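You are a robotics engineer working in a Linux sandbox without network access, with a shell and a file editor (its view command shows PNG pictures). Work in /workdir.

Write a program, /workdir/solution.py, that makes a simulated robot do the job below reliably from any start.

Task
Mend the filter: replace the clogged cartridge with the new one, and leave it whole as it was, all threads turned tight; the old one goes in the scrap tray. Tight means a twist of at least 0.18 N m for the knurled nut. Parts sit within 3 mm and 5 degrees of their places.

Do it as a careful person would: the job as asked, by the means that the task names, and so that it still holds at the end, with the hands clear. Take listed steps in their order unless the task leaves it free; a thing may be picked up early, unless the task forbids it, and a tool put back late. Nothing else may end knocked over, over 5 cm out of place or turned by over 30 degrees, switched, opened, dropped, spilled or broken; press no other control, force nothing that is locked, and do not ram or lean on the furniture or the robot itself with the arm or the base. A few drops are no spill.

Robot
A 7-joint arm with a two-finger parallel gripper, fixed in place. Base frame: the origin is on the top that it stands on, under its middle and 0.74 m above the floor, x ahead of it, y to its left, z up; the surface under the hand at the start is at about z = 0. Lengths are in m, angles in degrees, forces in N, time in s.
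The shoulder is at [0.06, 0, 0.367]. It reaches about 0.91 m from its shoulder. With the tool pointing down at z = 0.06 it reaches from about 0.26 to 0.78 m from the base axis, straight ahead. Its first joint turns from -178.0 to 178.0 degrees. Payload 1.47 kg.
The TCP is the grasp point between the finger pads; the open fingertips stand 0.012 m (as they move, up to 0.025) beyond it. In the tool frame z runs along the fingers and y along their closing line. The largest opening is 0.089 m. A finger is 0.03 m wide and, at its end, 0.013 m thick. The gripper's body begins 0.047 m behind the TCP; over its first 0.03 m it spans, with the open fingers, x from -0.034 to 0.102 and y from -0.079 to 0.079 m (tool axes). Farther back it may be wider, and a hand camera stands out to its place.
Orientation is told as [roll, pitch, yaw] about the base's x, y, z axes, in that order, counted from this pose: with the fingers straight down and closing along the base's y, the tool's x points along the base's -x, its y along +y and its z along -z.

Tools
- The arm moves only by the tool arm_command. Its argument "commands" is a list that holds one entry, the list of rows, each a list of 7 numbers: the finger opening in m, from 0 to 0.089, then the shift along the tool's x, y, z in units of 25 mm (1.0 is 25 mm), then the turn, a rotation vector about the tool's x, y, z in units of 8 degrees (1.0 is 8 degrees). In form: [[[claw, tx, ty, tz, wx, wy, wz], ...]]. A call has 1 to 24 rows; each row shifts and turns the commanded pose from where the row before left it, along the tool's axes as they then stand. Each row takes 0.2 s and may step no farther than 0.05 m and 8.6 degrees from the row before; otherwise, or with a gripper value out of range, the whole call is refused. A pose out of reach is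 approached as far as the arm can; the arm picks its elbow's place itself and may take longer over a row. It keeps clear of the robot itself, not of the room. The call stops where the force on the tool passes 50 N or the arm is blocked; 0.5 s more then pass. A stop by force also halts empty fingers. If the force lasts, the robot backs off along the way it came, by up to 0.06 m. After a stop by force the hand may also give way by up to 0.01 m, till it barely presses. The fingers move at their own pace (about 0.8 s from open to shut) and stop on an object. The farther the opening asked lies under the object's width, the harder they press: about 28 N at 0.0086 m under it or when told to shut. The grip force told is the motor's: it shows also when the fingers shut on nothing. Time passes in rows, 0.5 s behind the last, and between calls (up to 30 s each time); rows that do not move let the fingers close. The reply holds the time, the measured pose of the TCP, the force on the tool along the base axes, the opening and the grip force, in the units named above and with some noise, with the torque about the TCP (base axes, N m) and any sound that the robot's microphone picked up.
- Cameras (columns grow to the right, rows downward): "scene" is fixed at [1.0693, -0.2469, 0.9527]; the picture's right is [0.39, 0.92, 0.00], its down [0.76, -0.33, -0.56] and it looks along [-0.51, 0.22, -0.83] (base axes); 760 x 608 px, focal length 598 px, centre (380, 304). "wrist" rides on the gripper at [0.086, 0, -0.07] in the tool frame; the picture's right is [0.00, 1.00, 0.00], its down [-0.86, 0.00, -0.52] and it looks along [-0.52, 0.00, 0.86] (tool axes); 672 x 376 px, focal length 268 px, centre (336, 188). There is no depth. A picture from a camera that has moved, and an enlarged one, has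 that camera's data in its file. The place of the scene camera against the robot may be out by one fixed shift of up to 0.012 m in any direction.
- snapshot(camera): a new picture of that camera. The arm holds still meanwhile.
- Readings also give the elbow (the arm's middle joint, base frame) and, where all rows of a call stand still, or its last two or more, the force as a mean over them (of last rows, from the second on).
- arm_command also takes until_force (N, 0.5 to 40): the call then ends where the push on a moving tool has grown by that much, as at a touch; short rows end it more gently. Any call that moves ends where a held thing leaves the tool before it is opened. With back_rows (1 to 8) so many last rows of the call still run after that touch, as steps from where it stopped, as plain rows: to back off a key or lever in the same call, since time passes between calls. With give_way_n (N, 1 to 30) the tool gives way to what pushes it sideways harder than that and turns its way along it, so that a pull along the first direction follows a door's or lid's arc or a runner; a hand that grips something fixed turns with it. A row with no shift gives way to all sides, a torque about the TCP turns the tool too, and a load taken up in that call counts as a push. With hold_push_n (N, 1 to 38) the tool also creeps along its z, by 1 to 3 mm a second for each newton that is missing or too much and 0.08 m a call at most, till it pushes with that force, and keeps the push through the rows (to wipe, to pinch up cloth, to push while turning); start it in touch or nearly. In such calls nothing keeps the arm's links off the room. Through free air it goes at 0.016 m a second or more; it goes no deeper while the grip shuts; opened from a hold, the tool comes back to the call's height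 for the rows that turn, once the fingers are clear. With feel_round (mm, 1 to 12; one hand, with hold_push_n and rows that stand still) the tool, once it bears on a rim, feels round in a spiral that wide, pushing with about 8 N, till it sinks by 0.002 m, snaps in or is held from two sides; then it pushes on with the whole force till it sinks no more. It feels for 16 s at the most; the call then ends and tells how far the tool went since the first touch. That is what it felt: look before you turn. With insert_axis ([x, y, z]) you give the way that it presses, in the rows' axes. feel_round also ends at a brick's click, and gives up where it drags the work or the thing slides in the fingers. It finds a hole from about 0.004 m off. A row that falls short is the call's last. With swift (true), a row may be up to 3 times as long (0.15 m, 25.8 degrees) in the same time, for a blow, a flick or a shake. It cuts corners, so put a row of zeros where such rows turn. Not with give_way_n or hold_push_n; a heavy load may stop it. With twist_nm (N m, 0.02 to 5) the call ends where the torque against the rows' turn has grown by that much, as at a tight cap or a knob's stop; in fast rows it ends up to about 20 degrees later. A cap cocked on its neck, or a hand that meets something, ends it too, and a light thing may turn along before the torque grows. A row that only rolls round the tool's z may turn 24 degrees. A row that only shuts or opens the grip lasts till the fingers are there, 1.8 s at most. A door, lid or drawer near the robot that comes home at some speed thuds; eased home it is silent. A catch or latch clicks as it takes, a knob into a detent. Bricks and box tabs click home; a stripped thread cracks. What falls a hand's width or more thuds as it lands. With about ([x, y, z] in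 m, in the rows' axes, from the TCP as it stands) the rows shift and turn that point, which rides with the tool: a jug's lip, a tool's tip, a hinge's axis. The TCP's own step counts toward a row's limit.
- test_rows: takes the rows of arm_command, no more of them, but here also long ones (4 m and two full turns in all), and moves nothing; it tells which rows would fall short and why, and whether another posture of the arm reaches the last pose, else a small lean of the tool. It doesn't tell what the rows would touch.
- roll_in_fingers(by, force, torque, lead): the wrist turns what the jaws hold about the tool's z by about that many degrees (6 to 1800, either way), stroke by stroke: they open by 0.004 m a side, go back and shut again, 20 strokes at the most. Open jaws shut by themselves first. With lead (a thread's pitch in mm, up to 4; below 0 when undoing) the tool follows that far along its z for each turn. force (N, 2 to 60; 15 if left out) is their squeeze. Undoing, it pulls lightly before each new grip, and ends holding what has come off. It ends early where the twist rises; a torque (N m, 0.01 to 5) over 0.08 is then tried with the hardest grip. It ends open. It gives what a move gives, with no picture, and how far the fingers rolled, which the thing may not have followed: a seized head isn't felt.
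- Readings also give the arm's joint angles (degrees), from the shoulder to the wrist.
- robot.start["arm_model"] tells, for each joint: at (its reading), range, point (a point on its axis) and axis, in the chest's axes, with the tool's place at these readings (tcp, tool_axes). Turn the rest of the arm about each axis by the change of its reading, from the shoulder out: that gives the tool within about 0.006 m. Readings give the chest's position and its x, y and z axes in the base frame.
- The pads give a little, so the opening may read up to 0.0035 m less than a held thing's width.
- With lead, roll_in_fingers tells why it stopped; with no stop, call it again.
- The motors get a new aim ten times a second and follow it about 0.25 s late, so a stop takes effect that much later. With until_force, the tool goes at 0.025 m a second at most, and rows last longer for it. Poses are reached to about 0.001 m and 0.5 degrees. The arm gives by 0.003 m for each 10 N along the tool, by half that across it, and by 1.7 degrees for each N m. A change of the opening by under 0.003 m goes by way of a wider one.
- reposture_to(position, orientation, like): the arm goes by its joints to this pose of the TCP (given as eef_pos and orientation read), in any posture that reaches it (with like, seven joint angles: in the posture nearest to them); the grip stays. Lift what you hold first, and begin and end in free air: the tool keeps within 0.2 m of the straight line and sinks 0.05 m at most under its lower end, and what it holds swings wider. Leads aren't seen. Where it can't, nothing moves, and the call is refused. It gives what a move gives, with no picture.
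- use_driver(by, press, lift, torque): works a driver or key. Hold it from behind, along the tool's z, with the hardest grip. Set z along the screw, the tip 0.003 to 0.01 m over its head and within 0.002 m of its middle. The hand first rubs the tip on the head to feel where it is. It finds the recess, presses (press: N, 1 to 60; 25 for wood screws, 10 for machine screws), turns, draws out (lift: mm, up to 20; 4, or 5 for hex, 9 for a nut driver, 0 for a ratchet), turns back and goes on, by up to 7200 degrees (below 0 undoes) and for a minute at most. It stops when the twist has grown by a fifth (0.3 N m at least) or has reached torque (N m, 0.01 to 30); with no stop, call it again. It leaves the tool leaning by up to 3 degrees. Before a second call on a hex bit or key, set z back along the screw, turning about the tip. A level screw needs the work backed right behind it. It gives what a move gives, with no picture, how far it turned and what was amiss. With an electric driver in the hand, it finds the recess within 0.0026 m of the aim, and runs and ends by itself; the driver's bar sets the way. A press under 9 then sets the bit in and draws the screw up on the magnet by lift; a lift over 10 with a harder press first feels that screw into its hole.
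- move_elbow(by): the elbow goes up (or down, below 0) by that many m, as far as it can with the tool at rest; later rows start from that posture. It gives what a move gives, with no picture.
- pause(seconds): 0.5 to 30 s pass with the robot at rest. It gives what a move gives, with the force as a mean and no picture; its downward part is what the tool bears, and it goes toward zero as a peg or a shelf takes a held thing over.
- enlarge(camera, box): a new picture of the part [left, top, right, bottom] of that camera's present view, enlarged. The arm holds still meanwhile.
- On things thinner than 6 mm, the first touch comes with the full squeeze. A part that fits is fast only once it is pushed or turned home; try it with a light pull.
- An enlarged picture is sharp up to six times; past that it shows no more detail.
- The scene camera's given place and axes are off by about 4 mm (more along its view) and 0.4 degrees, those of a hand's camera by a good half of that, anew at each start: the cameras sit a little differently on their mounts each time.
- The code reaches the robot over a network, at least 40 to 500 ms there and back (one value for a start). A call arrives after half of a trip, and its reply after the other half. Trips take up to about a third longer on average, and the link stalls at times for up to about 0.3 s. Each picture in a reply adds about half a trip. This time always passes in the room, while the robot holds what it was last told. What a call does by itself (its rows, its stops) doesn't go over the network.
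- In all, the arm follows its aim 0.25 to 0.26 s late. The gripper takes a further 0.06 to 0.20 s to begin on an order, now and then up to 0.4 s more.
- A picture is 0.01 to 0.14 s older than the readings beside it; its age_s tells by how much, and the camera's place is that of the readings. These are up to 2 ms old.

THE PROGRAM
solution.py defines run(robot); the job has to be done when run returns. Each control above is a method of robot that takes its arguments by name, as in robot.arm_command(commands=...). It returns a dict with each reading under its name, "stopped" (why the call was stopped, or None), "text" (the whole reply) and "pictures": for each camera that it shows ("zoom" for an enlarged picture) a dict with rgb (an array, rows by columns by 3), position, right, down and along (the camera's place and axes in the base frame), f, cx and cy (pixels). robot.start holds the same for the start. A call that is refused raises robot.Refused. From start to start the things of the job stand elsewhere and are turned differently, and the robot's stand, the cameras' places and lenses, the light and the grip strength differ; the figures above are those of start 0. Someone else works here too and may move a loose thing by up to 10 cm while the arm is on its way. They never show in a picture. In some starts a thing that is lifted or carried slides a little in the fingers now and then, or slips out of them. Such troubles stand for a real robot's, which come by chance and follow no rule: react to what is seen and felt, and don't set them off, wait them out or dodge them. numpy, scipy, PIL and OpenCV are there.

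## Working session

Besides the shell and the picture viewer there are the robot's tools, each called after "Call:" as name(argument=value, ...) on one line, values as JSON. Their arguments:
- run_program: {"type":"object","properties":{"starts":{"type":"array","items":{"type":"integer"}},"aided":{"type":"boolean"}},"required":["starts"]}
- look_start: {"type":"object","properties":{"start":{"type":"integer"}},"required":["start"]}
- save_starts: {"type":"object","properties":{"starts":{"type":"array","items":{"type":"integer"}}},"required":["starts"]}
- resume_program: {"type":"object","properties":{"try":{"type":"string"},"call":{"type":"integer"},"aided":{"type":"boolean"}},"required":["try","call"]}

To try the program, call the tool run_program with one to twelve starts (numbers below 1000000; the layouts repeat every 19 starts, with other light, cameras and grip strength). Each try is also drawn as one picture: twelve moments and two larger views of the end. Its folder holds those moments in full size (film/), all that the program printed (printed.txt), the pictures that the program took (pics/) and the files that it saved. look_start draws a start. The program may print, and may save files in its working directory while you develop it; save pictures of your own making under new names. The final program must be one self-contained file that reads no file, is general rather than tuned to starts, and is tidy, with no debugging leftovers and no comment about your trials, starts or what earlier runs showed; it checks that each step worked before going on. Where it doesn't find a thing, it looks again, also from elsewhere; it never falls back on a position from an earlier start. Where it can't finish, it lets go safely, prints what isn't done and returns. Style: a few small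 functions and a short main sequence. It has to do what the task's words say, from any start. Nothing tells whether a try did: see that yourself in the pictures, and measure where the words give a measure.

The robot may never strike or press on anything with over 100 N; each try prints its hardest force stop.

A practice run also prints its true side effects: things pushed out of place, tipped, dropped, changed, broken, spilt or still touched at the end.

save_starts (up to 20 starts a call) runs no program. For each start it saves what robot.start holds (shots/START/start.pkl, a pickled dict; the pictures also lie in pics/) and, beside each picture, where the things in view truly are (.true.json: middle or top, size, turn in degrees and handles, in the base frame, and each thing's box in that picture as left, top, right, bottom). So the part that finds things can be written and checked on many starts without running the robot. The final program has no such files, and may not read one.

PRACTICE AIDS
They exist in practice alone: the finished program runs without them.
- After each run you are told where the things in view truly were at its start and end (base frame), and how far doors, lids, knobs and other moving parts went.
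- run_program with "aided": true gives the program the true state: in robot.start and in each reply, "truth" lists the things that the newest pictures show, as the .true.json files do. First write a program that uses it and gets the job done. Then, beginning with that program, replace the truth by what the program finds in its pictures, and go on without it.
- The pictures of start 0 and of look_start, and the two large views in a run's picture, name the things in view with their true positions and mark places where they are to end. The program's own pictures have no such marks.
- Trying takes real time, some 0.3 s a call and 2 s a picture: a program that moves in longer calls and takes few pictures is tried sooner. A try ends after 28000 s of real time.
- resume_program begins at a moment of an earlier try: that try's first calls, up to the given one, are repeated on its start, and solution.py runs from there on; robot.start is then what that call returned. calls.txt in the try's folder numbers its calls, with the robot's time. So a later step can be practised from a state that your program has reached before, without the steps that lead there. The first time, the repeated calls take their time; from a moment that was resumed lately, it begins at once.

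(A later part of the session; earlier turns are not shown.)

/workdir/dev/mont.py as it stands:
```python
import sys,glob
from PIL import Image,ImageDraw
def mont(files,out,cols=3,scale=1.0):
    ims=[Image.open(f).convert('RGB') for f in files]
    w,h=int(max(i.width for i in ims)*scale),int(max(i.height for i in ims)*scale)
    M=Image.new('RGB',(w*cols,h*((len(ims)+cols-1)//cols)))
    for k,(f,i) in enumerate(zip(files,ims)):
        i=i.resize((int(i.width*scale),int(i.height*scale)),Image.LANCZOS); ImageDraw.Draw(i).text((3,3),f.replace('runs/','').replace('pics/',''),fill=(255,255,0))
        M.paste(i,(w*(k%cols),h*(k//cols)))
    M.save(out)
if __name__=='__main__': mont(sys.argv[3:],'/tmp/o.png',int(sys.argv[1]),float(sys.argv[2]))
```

```bash
cd /workdir; awk '$1>780 && $1<1310' runs/032_start63/log.txt | grep -vE "  fit|pleats|collar|tray\?|truth|trace" | cut -c1-150 | head -60
```

```text
 782.4   elbow [20 11 29 112 -6 59 75] [48 11 0 112 0 59 70] [42 9 6 112 -2 59 71]
 788.9 found hood [0.4038 0.3747 0.077] tilt 0 yaw -44.85
 800.6   way031 hood room -0.003 1 r 0.5085 J [0 39 -88] strain 0.0078 (2, 37)
 800.6 pick hood lean 0 turn 87.69 tilt 0 width 0.026
 831.1   way033 hood room 0.0318 1 r 0.3907 J [0 25 -10] strain 0.0009 (196, 23, 1)
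 831.1 place hood [0.132 -0.384 0.095] tilt 0 turn 10
 853.4   elbow [-34 -19 -43 136 -15 58 2] [-80 -19 0 136 0 57 -10] [-77 -16 -2 131 -0 65 -10]
 855.4 landing 190 183
 855.4 !! LANDING hood 0.171
 877.1 short [0.4037 0.3746 0.404] [0.4101 0.3733 0.4019] [-6 12 58 96 -10 78 -78]
 880.6   elbow [-6 10 59 97 -8 77 -79] [47 10 0 97 0 77 -85] [42 6 5 98 -0 77 -84]
 888.0   way034 hood room 0.0408 1 r 0.3656 J [0 24 -0] strain 0 (371, 23, 1)
 888.0 place hood [0.204 -0.336 0.095] tilt 0 turn 0
 907.4   elbow [-9 -34 -44 125 -24 82 22] [-67 -34 0 125 0 76 -0] [-62 -22 -4 126 -1 76 1]
 910.1 landing 181 125
 910.1 !! LANDING hood 0.1704
 927.9   elbow [-8 -42 39 130 26 85 59] [47 -42 0 130 0 78 85] [35 -30 9 132 5 78 80]
 935.3   way035 hood room 0.0348 1 r 0.4227 J [0 27 -10] strain 0.0009 (182, 23, 1)
 935.3 place hood [0.108 -0.42 0.095] tilt 0 turn 10
 954.2   elbow [-8 -27 -61 114 -24 81 10] [-83 -27 0 114 0 76 -10] [-76 -10 -7 115 -2 76 -9]
 956.9 landing 195 195
 956.9 !! LANDING hood 0.1712
 965.7 stop: stopped in row 24: the force on the tool passed its limit at 50 N (the readings are from a [0.3226, -0.3844, 0.4013] [1.4, -3.7, -5.3]
 965.7 MET [0.4994 0.479 0.404] [0.3226 -0.3844 0.4013] {} [-57 -6 0 113 3 69 -28]
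 965.7 !! RETRY the hand met something on its way [0.3226 -0.3844 0.4013]
 967.5 stop: stopped in row 5: the force on the tool passed its limit at 50 N (the readings are from af [0.3513, -0.3619, 0.4038] [-7.7, 7.9, 1.6]
 967.5 MET [0.4038 0.3747 0.404] [0.3513 -0.3619 0.4038] {} [-55 -7 1 113 6 69 -32]
 967.5 !! RETRY the hand met something on its way [0.3513 -0.3619 0.4038]
 983.8   elbow [-1 9 52 97 -8 77 -79] [47 9 0 97 0 77 -85] [44 6 4 97 -1 77 -84]
 991.2   way036 hood room 0.0468 1 r 0.3656 J [0 24 -0] strain 0 (396, 23, 1)
 991.2 place hood [0.204 -0.336 0.095] tilt 0 turn 0
1010.6   elbow [-8 -35 -45 125 -24 82 23] [-67 -35 0 125 0 76 -0] [-64 -22 -2 126 -1 76 1]
1013.3 landing 193 135
1013.3 !! LANDING hood 0.1687
1032.8 SOUND ['heard: thud']
1032.8 stop: stopped in row 22: the held thing left the tool; the commanded pose is now the measured on [0.4135, 0.3669, 0.4004] [-0.3, 0.0, 1.4]
1032.8 !! RETRY the hood slipped out of the fingers [0.4135 0.3669 0.4004]
1038.2   elbow [-9 11 60 98 -10 77 92] [46 11 0 98 0 76 84] [40 6 7 98 -1 76 85]
1038.2 guess hood [0.4038 0.3747 0.1245] tilt 0 score None
1103.0   elbow [76 -32 -24 138 -12 72 -74] [47 -32 0 138 0 71 -86] [52 -29 -4 138 -2 71 -84]
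1103.0 guess hood [0.126 0.174 0.074] tilt 66 score 0.2353
1144.9   elbow [24 -37 30 152 20 63 52] [58 -37 0 152 0 60 70] [55 -32 2 152 2 60 68]
1162.5   elbow [33 41 27 56 -17 86 -77] [47 41 0 56 0 85 -85] [45 39 4 56 -2 85 -84]
1162.5 guess hood [0.642 0.252 0.038] tilt 90 score 0.2177
1205.8   elbow [40 43 -32 68 22 76 59] [20 43 0 68 0 73 70] [18 39 3 68 -2 73 71]
1205.8 found hood [0.6665 0.2215 0.0616] tilt 139 yaw -211.1
1205.8 ===== scrap_the_clogged_cartridge
1215.0 guess clogged cartridge [0.4037 0.3746 0.1] tilt 0 score None
1226.2   elbow [23 11 26 112 -5 59 -66] [48 11 0 112 0 59 -70] [45 10 2 112 -0 59 -70]
1238.6 guess clogged cartridge [0.504 0.438 0.026] tilt 90 score 0.6326
1266.0 found clogged cartridge [0.5189 0.4074 0.0251] tilt 90 yaw -244.3
1287.1   way046 clogged cartridge room 0.0066 -0.0126 r 0.6043 J [41 39 63] strain 0.0056 (144, 37)
1287.1 pick clogged cartridge lean 65 turn -102.7 tilt 90 width 0.05
1306.3 MET [0.5341 0.3745 0.0685] [0.5353 0.3758 0.0847] {'until_force': 6} [31 45 2 96 37 41 67]
1306.3 !! RETRY the hand met something on its way [0.5353 0.3758 0.0847]
```

View /workdir/runs/032_start63/film.png

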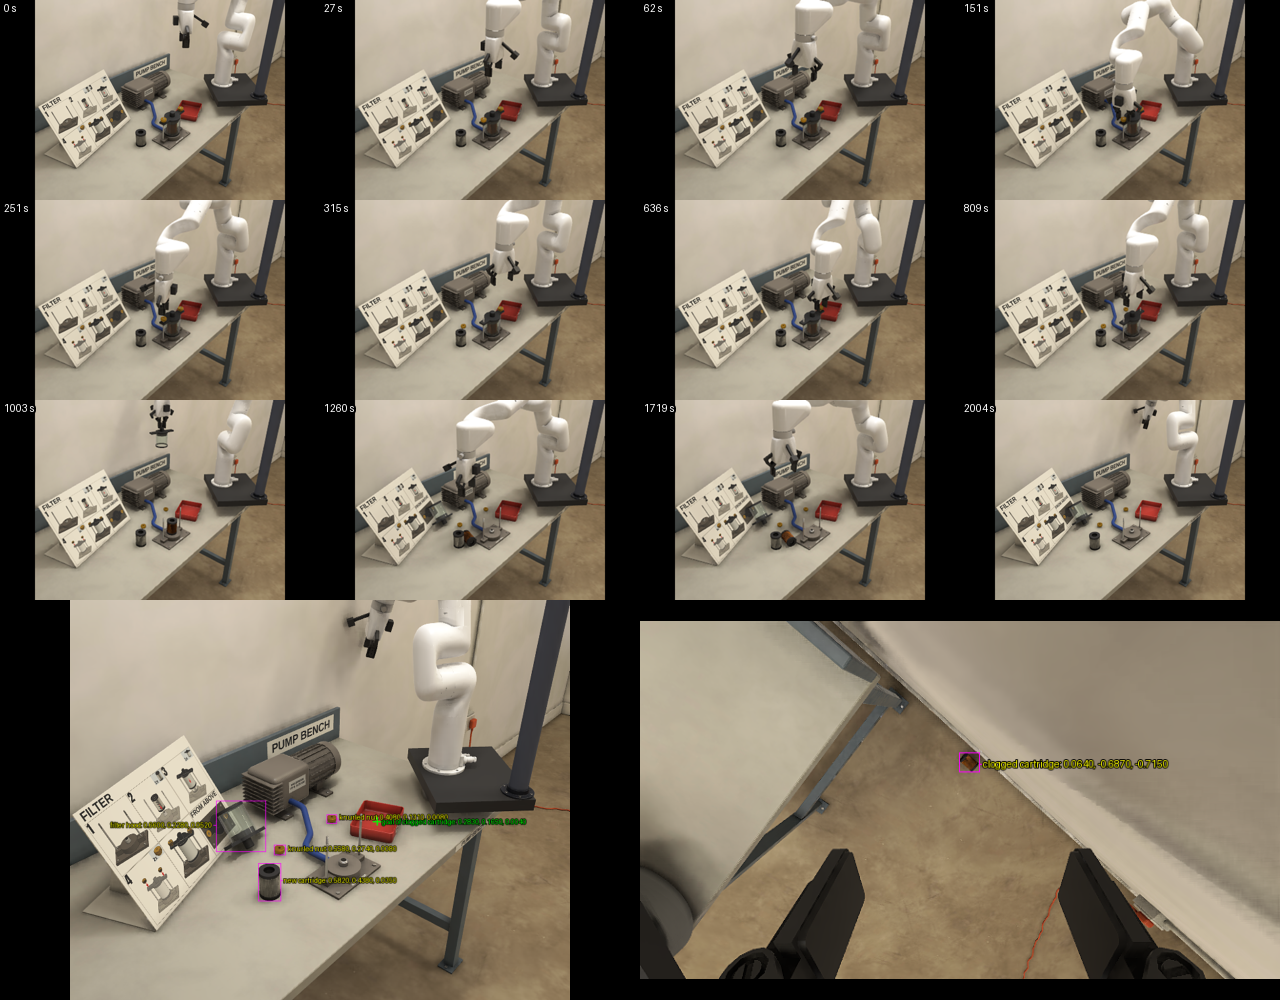

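```bash
cd /workdir && ls runs/032_start63/*map.jpg | head -8; python3 dev/mont.py 4 1.0 $(ls runs/032_start63/*map.jpg | sed -n '1p;3p;4p;5p')
```

```text
runs/032_start63/fit019_map.jpg
runs/032_start63/fit028_map.jpg
runs/032_start63/fit031_map.jpg
runs/032_start63/fit033_map.jpg
runs/032_start63/fit034_map.jpg
runs/032_start63/fit035_map.jpg
runs/032_start63/fit036_map.jpg
runs/032_start63/fit046_map.jpg
```

View /tmp/o.png

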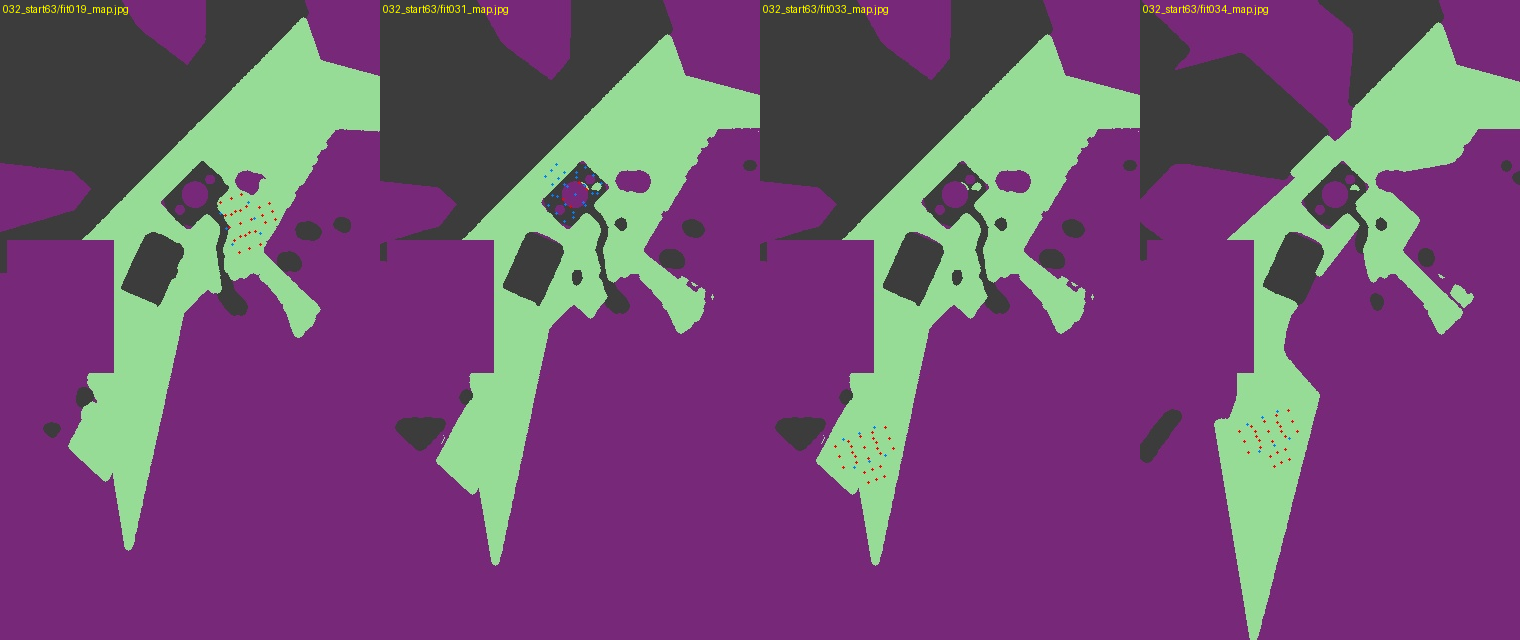

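```bash
cd /workdir && f(){ awk -v a=$2 -v b=$3 '$1>a && $1<b' runs/032_start$1/log.txt | grep -vE "  fit|pleats|collar|tray\?|truth|trace|elbow|SOUND|stop:|landing|in hand|height|RETRY the hand|set down|guess|hold " | sed -E "s/\{'until_force': ([0-9]+)\}/uf\1/; s/ yaw.*//; s/ width.*//; s/ strain/ s/" | cut -c1-130; }; f 69 1040 2010; echo; f 70 1440 2320
```

```text
1046.3 found nut [0.358 0.5385 0.0085] tilt 0
1056.9   way052 nut room 0.0396 0.0162 r 0.6155 J [0 38 42] s 0.0037 (72, 72)
1056.9 pick nut lean 0 turn -42.17 tilt 0
1091.7 !! RETRY the nut slipped out of the fingers [0.3604 0.538 0.1987]
1104.9 found nut [0.3652 0.5428 0.0092] tilt 0
1115.6   way055 nut room 0.0528 0.0126 r 0.6227 J [0 39 68] s 0.0061 (72, 72)
1115.6 pick nut lean 0 turn -68.28 tilt 0
1159.7 touch nut 0.2465 [-0.004 -0.3409]
1176.0 found nut [0.384 0.342 0.1391] tilt 0
1263.3 down 1170  [1.005 0.3194 15.3] []
1346.0 down 900  [0.7047 0.5194 13] []
1364.7 found nut [0.3244 0.4909 0.008] tilt 0
1375.3   way063 nut room 0.045 0.015 r 0.5576 J [0 29 -22] s 0.002 (72, 72)
1375.3 pick nut lean 0 turn 22.05 tilt 0
1402.2 !! RETRY the nut slipped out of the fingers [0.3258 0.4924 0.1853]
1445.8 found nut [0.3175 0.5811 0.0093] tilt 180
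1456.7   way069 nut room 0.0402 0.0258 r 0.635 J [43 47 61] s 0.0054 (72, 72)
1456.7 pick nut lean 150 turn -101.1 tilt 180
1489.2   way071 nut room 0.0617 0.0066 r 0.6345 J [55 86 -132] s 0.0444 (437, 23, 1)
1489.2 place nut [0.365 0.5559 0.014] tilt 90 turn 89.28
1528.0 found nut [0.3678 0.5451 0.0159] tilt 90
1543.3   way074 nut room 0.0378 0.0582 r 0.6258 J [0 40 89] s 0.0079 (72, 72)
1543.3 pick nut lean -90 turn -89.02 tilt 90
1580.4   way076 nut room 0.0384 0.093 r 0.6505 J [0 44 -91] s 0.0088 (415, 23, 1)
1580.4 place nut [0.3909 0.56 0.014] tilt 90 turn 90.7
1616.3 found nut [0.3775 0.5534 0.0142] tilt 90
1628.6   way079 nut room 0.0647 0.0126 r 0.6382 J [35 58 59] s 0.0052 (72, 72)
1628.6 pick nut lean 60 turn -90.13 tilt 90
1661.8   way081 nut room 0.0666 0.0534 r 0.6402 J [47 70 -130] s 0.04 (409, 23, 1)
1661.8 place nut [0.3822 0.553 0.0191] tilt 15 turn 89.81
1703.5 found nut [0.3835 0.5493 0.0085] tilt 0
1714.2   way083 nut room 0.042 0.0834 r 0.6375 J [0 42 12] s 0.0011 (72, 72)
1714.2 pick nut lean 0 turn -12.3 tilt 0
1744.8 !! RETRY the nut slipped out of the fingers [0.3847 0.5505 0.1638]
1790.2 found nut [0.4386 0.491 0.0095] tilt 180
1801.1   way089 nut room 0.0612 0.0318 r 0.6215 J [-25 74 -43] s 0.0038 (72, 72)
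1801.1 pick nut lean 150 turn 62.64 tilt 180
1831.5   way091 nut room 0.0611 0.021 r 0.6411 J [62 75 -135] s 0.0539 (378, 23, 1)
1831.5 place nut [0.3658 0.569 0.014] tilt 90 turn 79.3
1835.1 !! RETRY the nut slipped out of the fingers [0.3949 0.5427 0.2147]
1935.4 found nut [0.2839 0.6283 0.0159] tilt 90
1947.9   way102 nut room -0.0516 -0.006 r 0.6758 J [0 61 46] s 0.0082 (72, 72)
1947.9 pick nut lean 85 turn -47.33 tilt 90
1959.0 MET [0.2951 0.6336 0.0918] [0.2943 0.6338 0.1585] uf6 [67 58 4 56 -2 71 48]
1974.8 found nut [0.2837 0.6283 0.0154] tilt 90
1987.3   way105 nut room -0.0504 -0.006 r 0.6741 J [0 47 -134] s 0.05 (72, 72)
1987.3 pick nut lean -90 turn 133.1 tilt 90
2001.7 MET [0.294 0.6322 0.0914] [0.2932 0.6327 0.157] uf6 [62 51 12 71 -10 58 -129]

1459.9 !! RETRY the nut slipped out of the fingers [0.6119 0.1777 0.1976]
1508.8 found nut [0.6075 0.1165 0.013] tilt 180
1522.5   way068 nut room 0.003 -0.015 r 0.5605 J [34 55 43] s 0.0038 (72, 72)
1522.5 pick nut lean 150 turn -77.01 tilt 180
1535.9 !! RETRY the nut is no longer where it was seen [0.6082 0.1117 0.0969]
1555.4 found nut [0.606 0.116 0.0142] tilt 32.29
1569.9   way072 nut room -0.0264 -0.033 r 0.5606 J [0 18 -14] s 0.0018 (72, 72)
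1569.9 pick nut lean 40 turn 12.99 tilt 32.29
1586.9 MET [0.6092 0.1171 0.0633] [0.6092 0.1177 0.1004] uf6 [5 34 7 114 -2 25 -13]
1606.0 found nut [0.6072 0.1166 0.012] tilt 180
1619.9   way076 nut room 0.003 -0.015 r 0.5595 J [0 30 77] s 0.0068 (72, 72)
1619.9 pick nut lean -180 turn -77.03 tilt 180
1643.5 MET [0.6067 0.1177 0.0299] [0.6077 0.1189 0.0432] uf6 [15 44 -3 105 4 31 74]
1662.3 found nut [0.6074 0.1167 0.012] tilt 180
1675.8   way079 nut room 0.0042 -0.0108 r 0.5597 J [0 30 77] s 0.0068 (72, 72)
1675.8 pick nut lean -180 turn -77.04 tilt 180
1700.7 MET [0.6065 0.1178 0.0298] [0.6065 0.1173 0.043] uf6 [14 44 -2 106 3 31 75]
1719.1 found nut [0.6061 0.116 0.0142] tilt 31.73
1734.0   way083 nut room -0.024 -0.0336 r 0.5604 J [0 17 -14] s 0.0022 (72, 72)
1734.0 pick nut lean 40 turn 13.23 tilt 31.73
1751.0 MET [0.6089 0.1175 0.0634] [0.6087 0.1175 0.1009] uf6 [5 33 6 115 -1 24 -14]
1770.9 found nut [0.6073 0.1167 0.0122] tilt 180
1784.7   way087 nut room -0.003 -0.024 r 0.5597 J [0 30 47] s 0.0042 (72, 72)
1784.7 pick nut lean -180 turn -47.04 tilt 180
1803.2 MET [0.6073 0.1169 0.0607] [0.6082 0.1166 0.0781] uf6 [13 39 -1 106 1 34 46]
1821.7 found nut [0.6073 0.1168 0.0123] tilt 180
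1835.5   way090 nut room 0.003 -0.0192 r 0.5593 J [0 27 98] s 0.0141 (72, 72)
1835.5 pick nut lean 170 turn -102.1 tilt 180
1869.6   way092 nut room 0.021 0.0258 r 0.5049 J [0 27 75] s 0.0067 (547, 23, 1)
1869.6 place nut [0.564 -0.024 0] tilt 180 turn -80
1908.7 found nut [0.5649 -0.0227 0.0084] tilt 180
1922.3   way094 nut room 0.021 0.021 r 0.5068 J [-30 55 -33] s 0.0029 (72, 72)
1922.3 pick nut lean 150 turn 64.1 tilt 180
1965.7   way096 nut room 0.009 0.009 r 0.517 J [56 75 -152] s 0.0976 (503, 23, 1)
1965.7 place nut [0.5764 -0.016 0.014] tilt 90 turn 89.11
2007.7 found nut [0.5728 -0.0268 0.0148] tilt 90
2022.8   way099 nut room 0.0228 0.0258 r 0.5135 J [-31 30 -59] s 0.0052 (72, 72)
2022.8 pick nut lean 75 turn 89.94 tilt 90
2063.2   way101 nut room 0.0084 0.006 r 0.568 J [-43 98 141] s 0.0683 (492, 23, 1)
2063.2 place nut [0.6233 -0.0139 0.0191] tilt 15 turn -109.8
2086.6 short [0.628 -0.0017 0.0247] [0.6419 0.0022 0.0434] [26 84 -20 42 -24 93 135]
2144.9 found nut [0.6778 0.0247 0.0086] tilt 180
2158.6   way106 nut room 0.015 0.015 r 0.6193 J [-29 66 -47] s 0.0042 (72, 72)
2158.6 pick nut lean 150 turn 72.71 tilt 180
2201.9   way108 nut room 0.003 0.003 r 0.5297 J [56 75 -150] s 0.0933 (451, 23, 1)
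2201.9 place nut [0.5885 -0.028 0.014] tilt 90 turn 89.13
2243.4 found nut [0.593 -0.0372 0.0146] tilt 90
2258.1   way111 nut room 0.0096 0.0108 r 0.5347 J [-43 46 -44] s 0.0039 (72, 72)
2258.1 pick nut lean 60 turn 88.63 tilt 90
2288.9   way113 nut room 0.021 0.0246 r 0.6611 J [-45 74 126] s 0.0367 (462, 23, 1)
2288.9 place nut [0.7201 0.0339 0.0191] tilt 15 turn -89.82
2294.9 !! RETRY the nut slipped out of the fingers [0.719 0.047 0.2059]
```

```bash
cd /workdir && ls runs/032_start69/film | head -20; a=$(awk '$1>1900 && $1<1960' runs/032_start69/log.txt | grep -oE "(fit|way)[0-9]+" | tail -3 | tr -d 'a-z'); b=$(awk '$1>1470 && $1<1590' runs/032_start70/log.txt | grep -oE "(fit|way)[0-9]+" | tail -4 | tr -d 'a-z'); echo $a $b; python3 dev/mont.py 2 0.6 $(for n in $a; do ls runs/032_start69/fit${n}_*; done) $(for n in $b; do ls runs/032_start70/fit${n}_*; done)
```

```text
00_0s.png
01_25s.png
02_62s.png
03_161s.png
04_285s.png
05_519s.png
06_668s.png
07_922s.png
08_1138s.png
09_1495s.png
10_2043s.png
11_2246s.png
100 101 102 070 071 072 073
```

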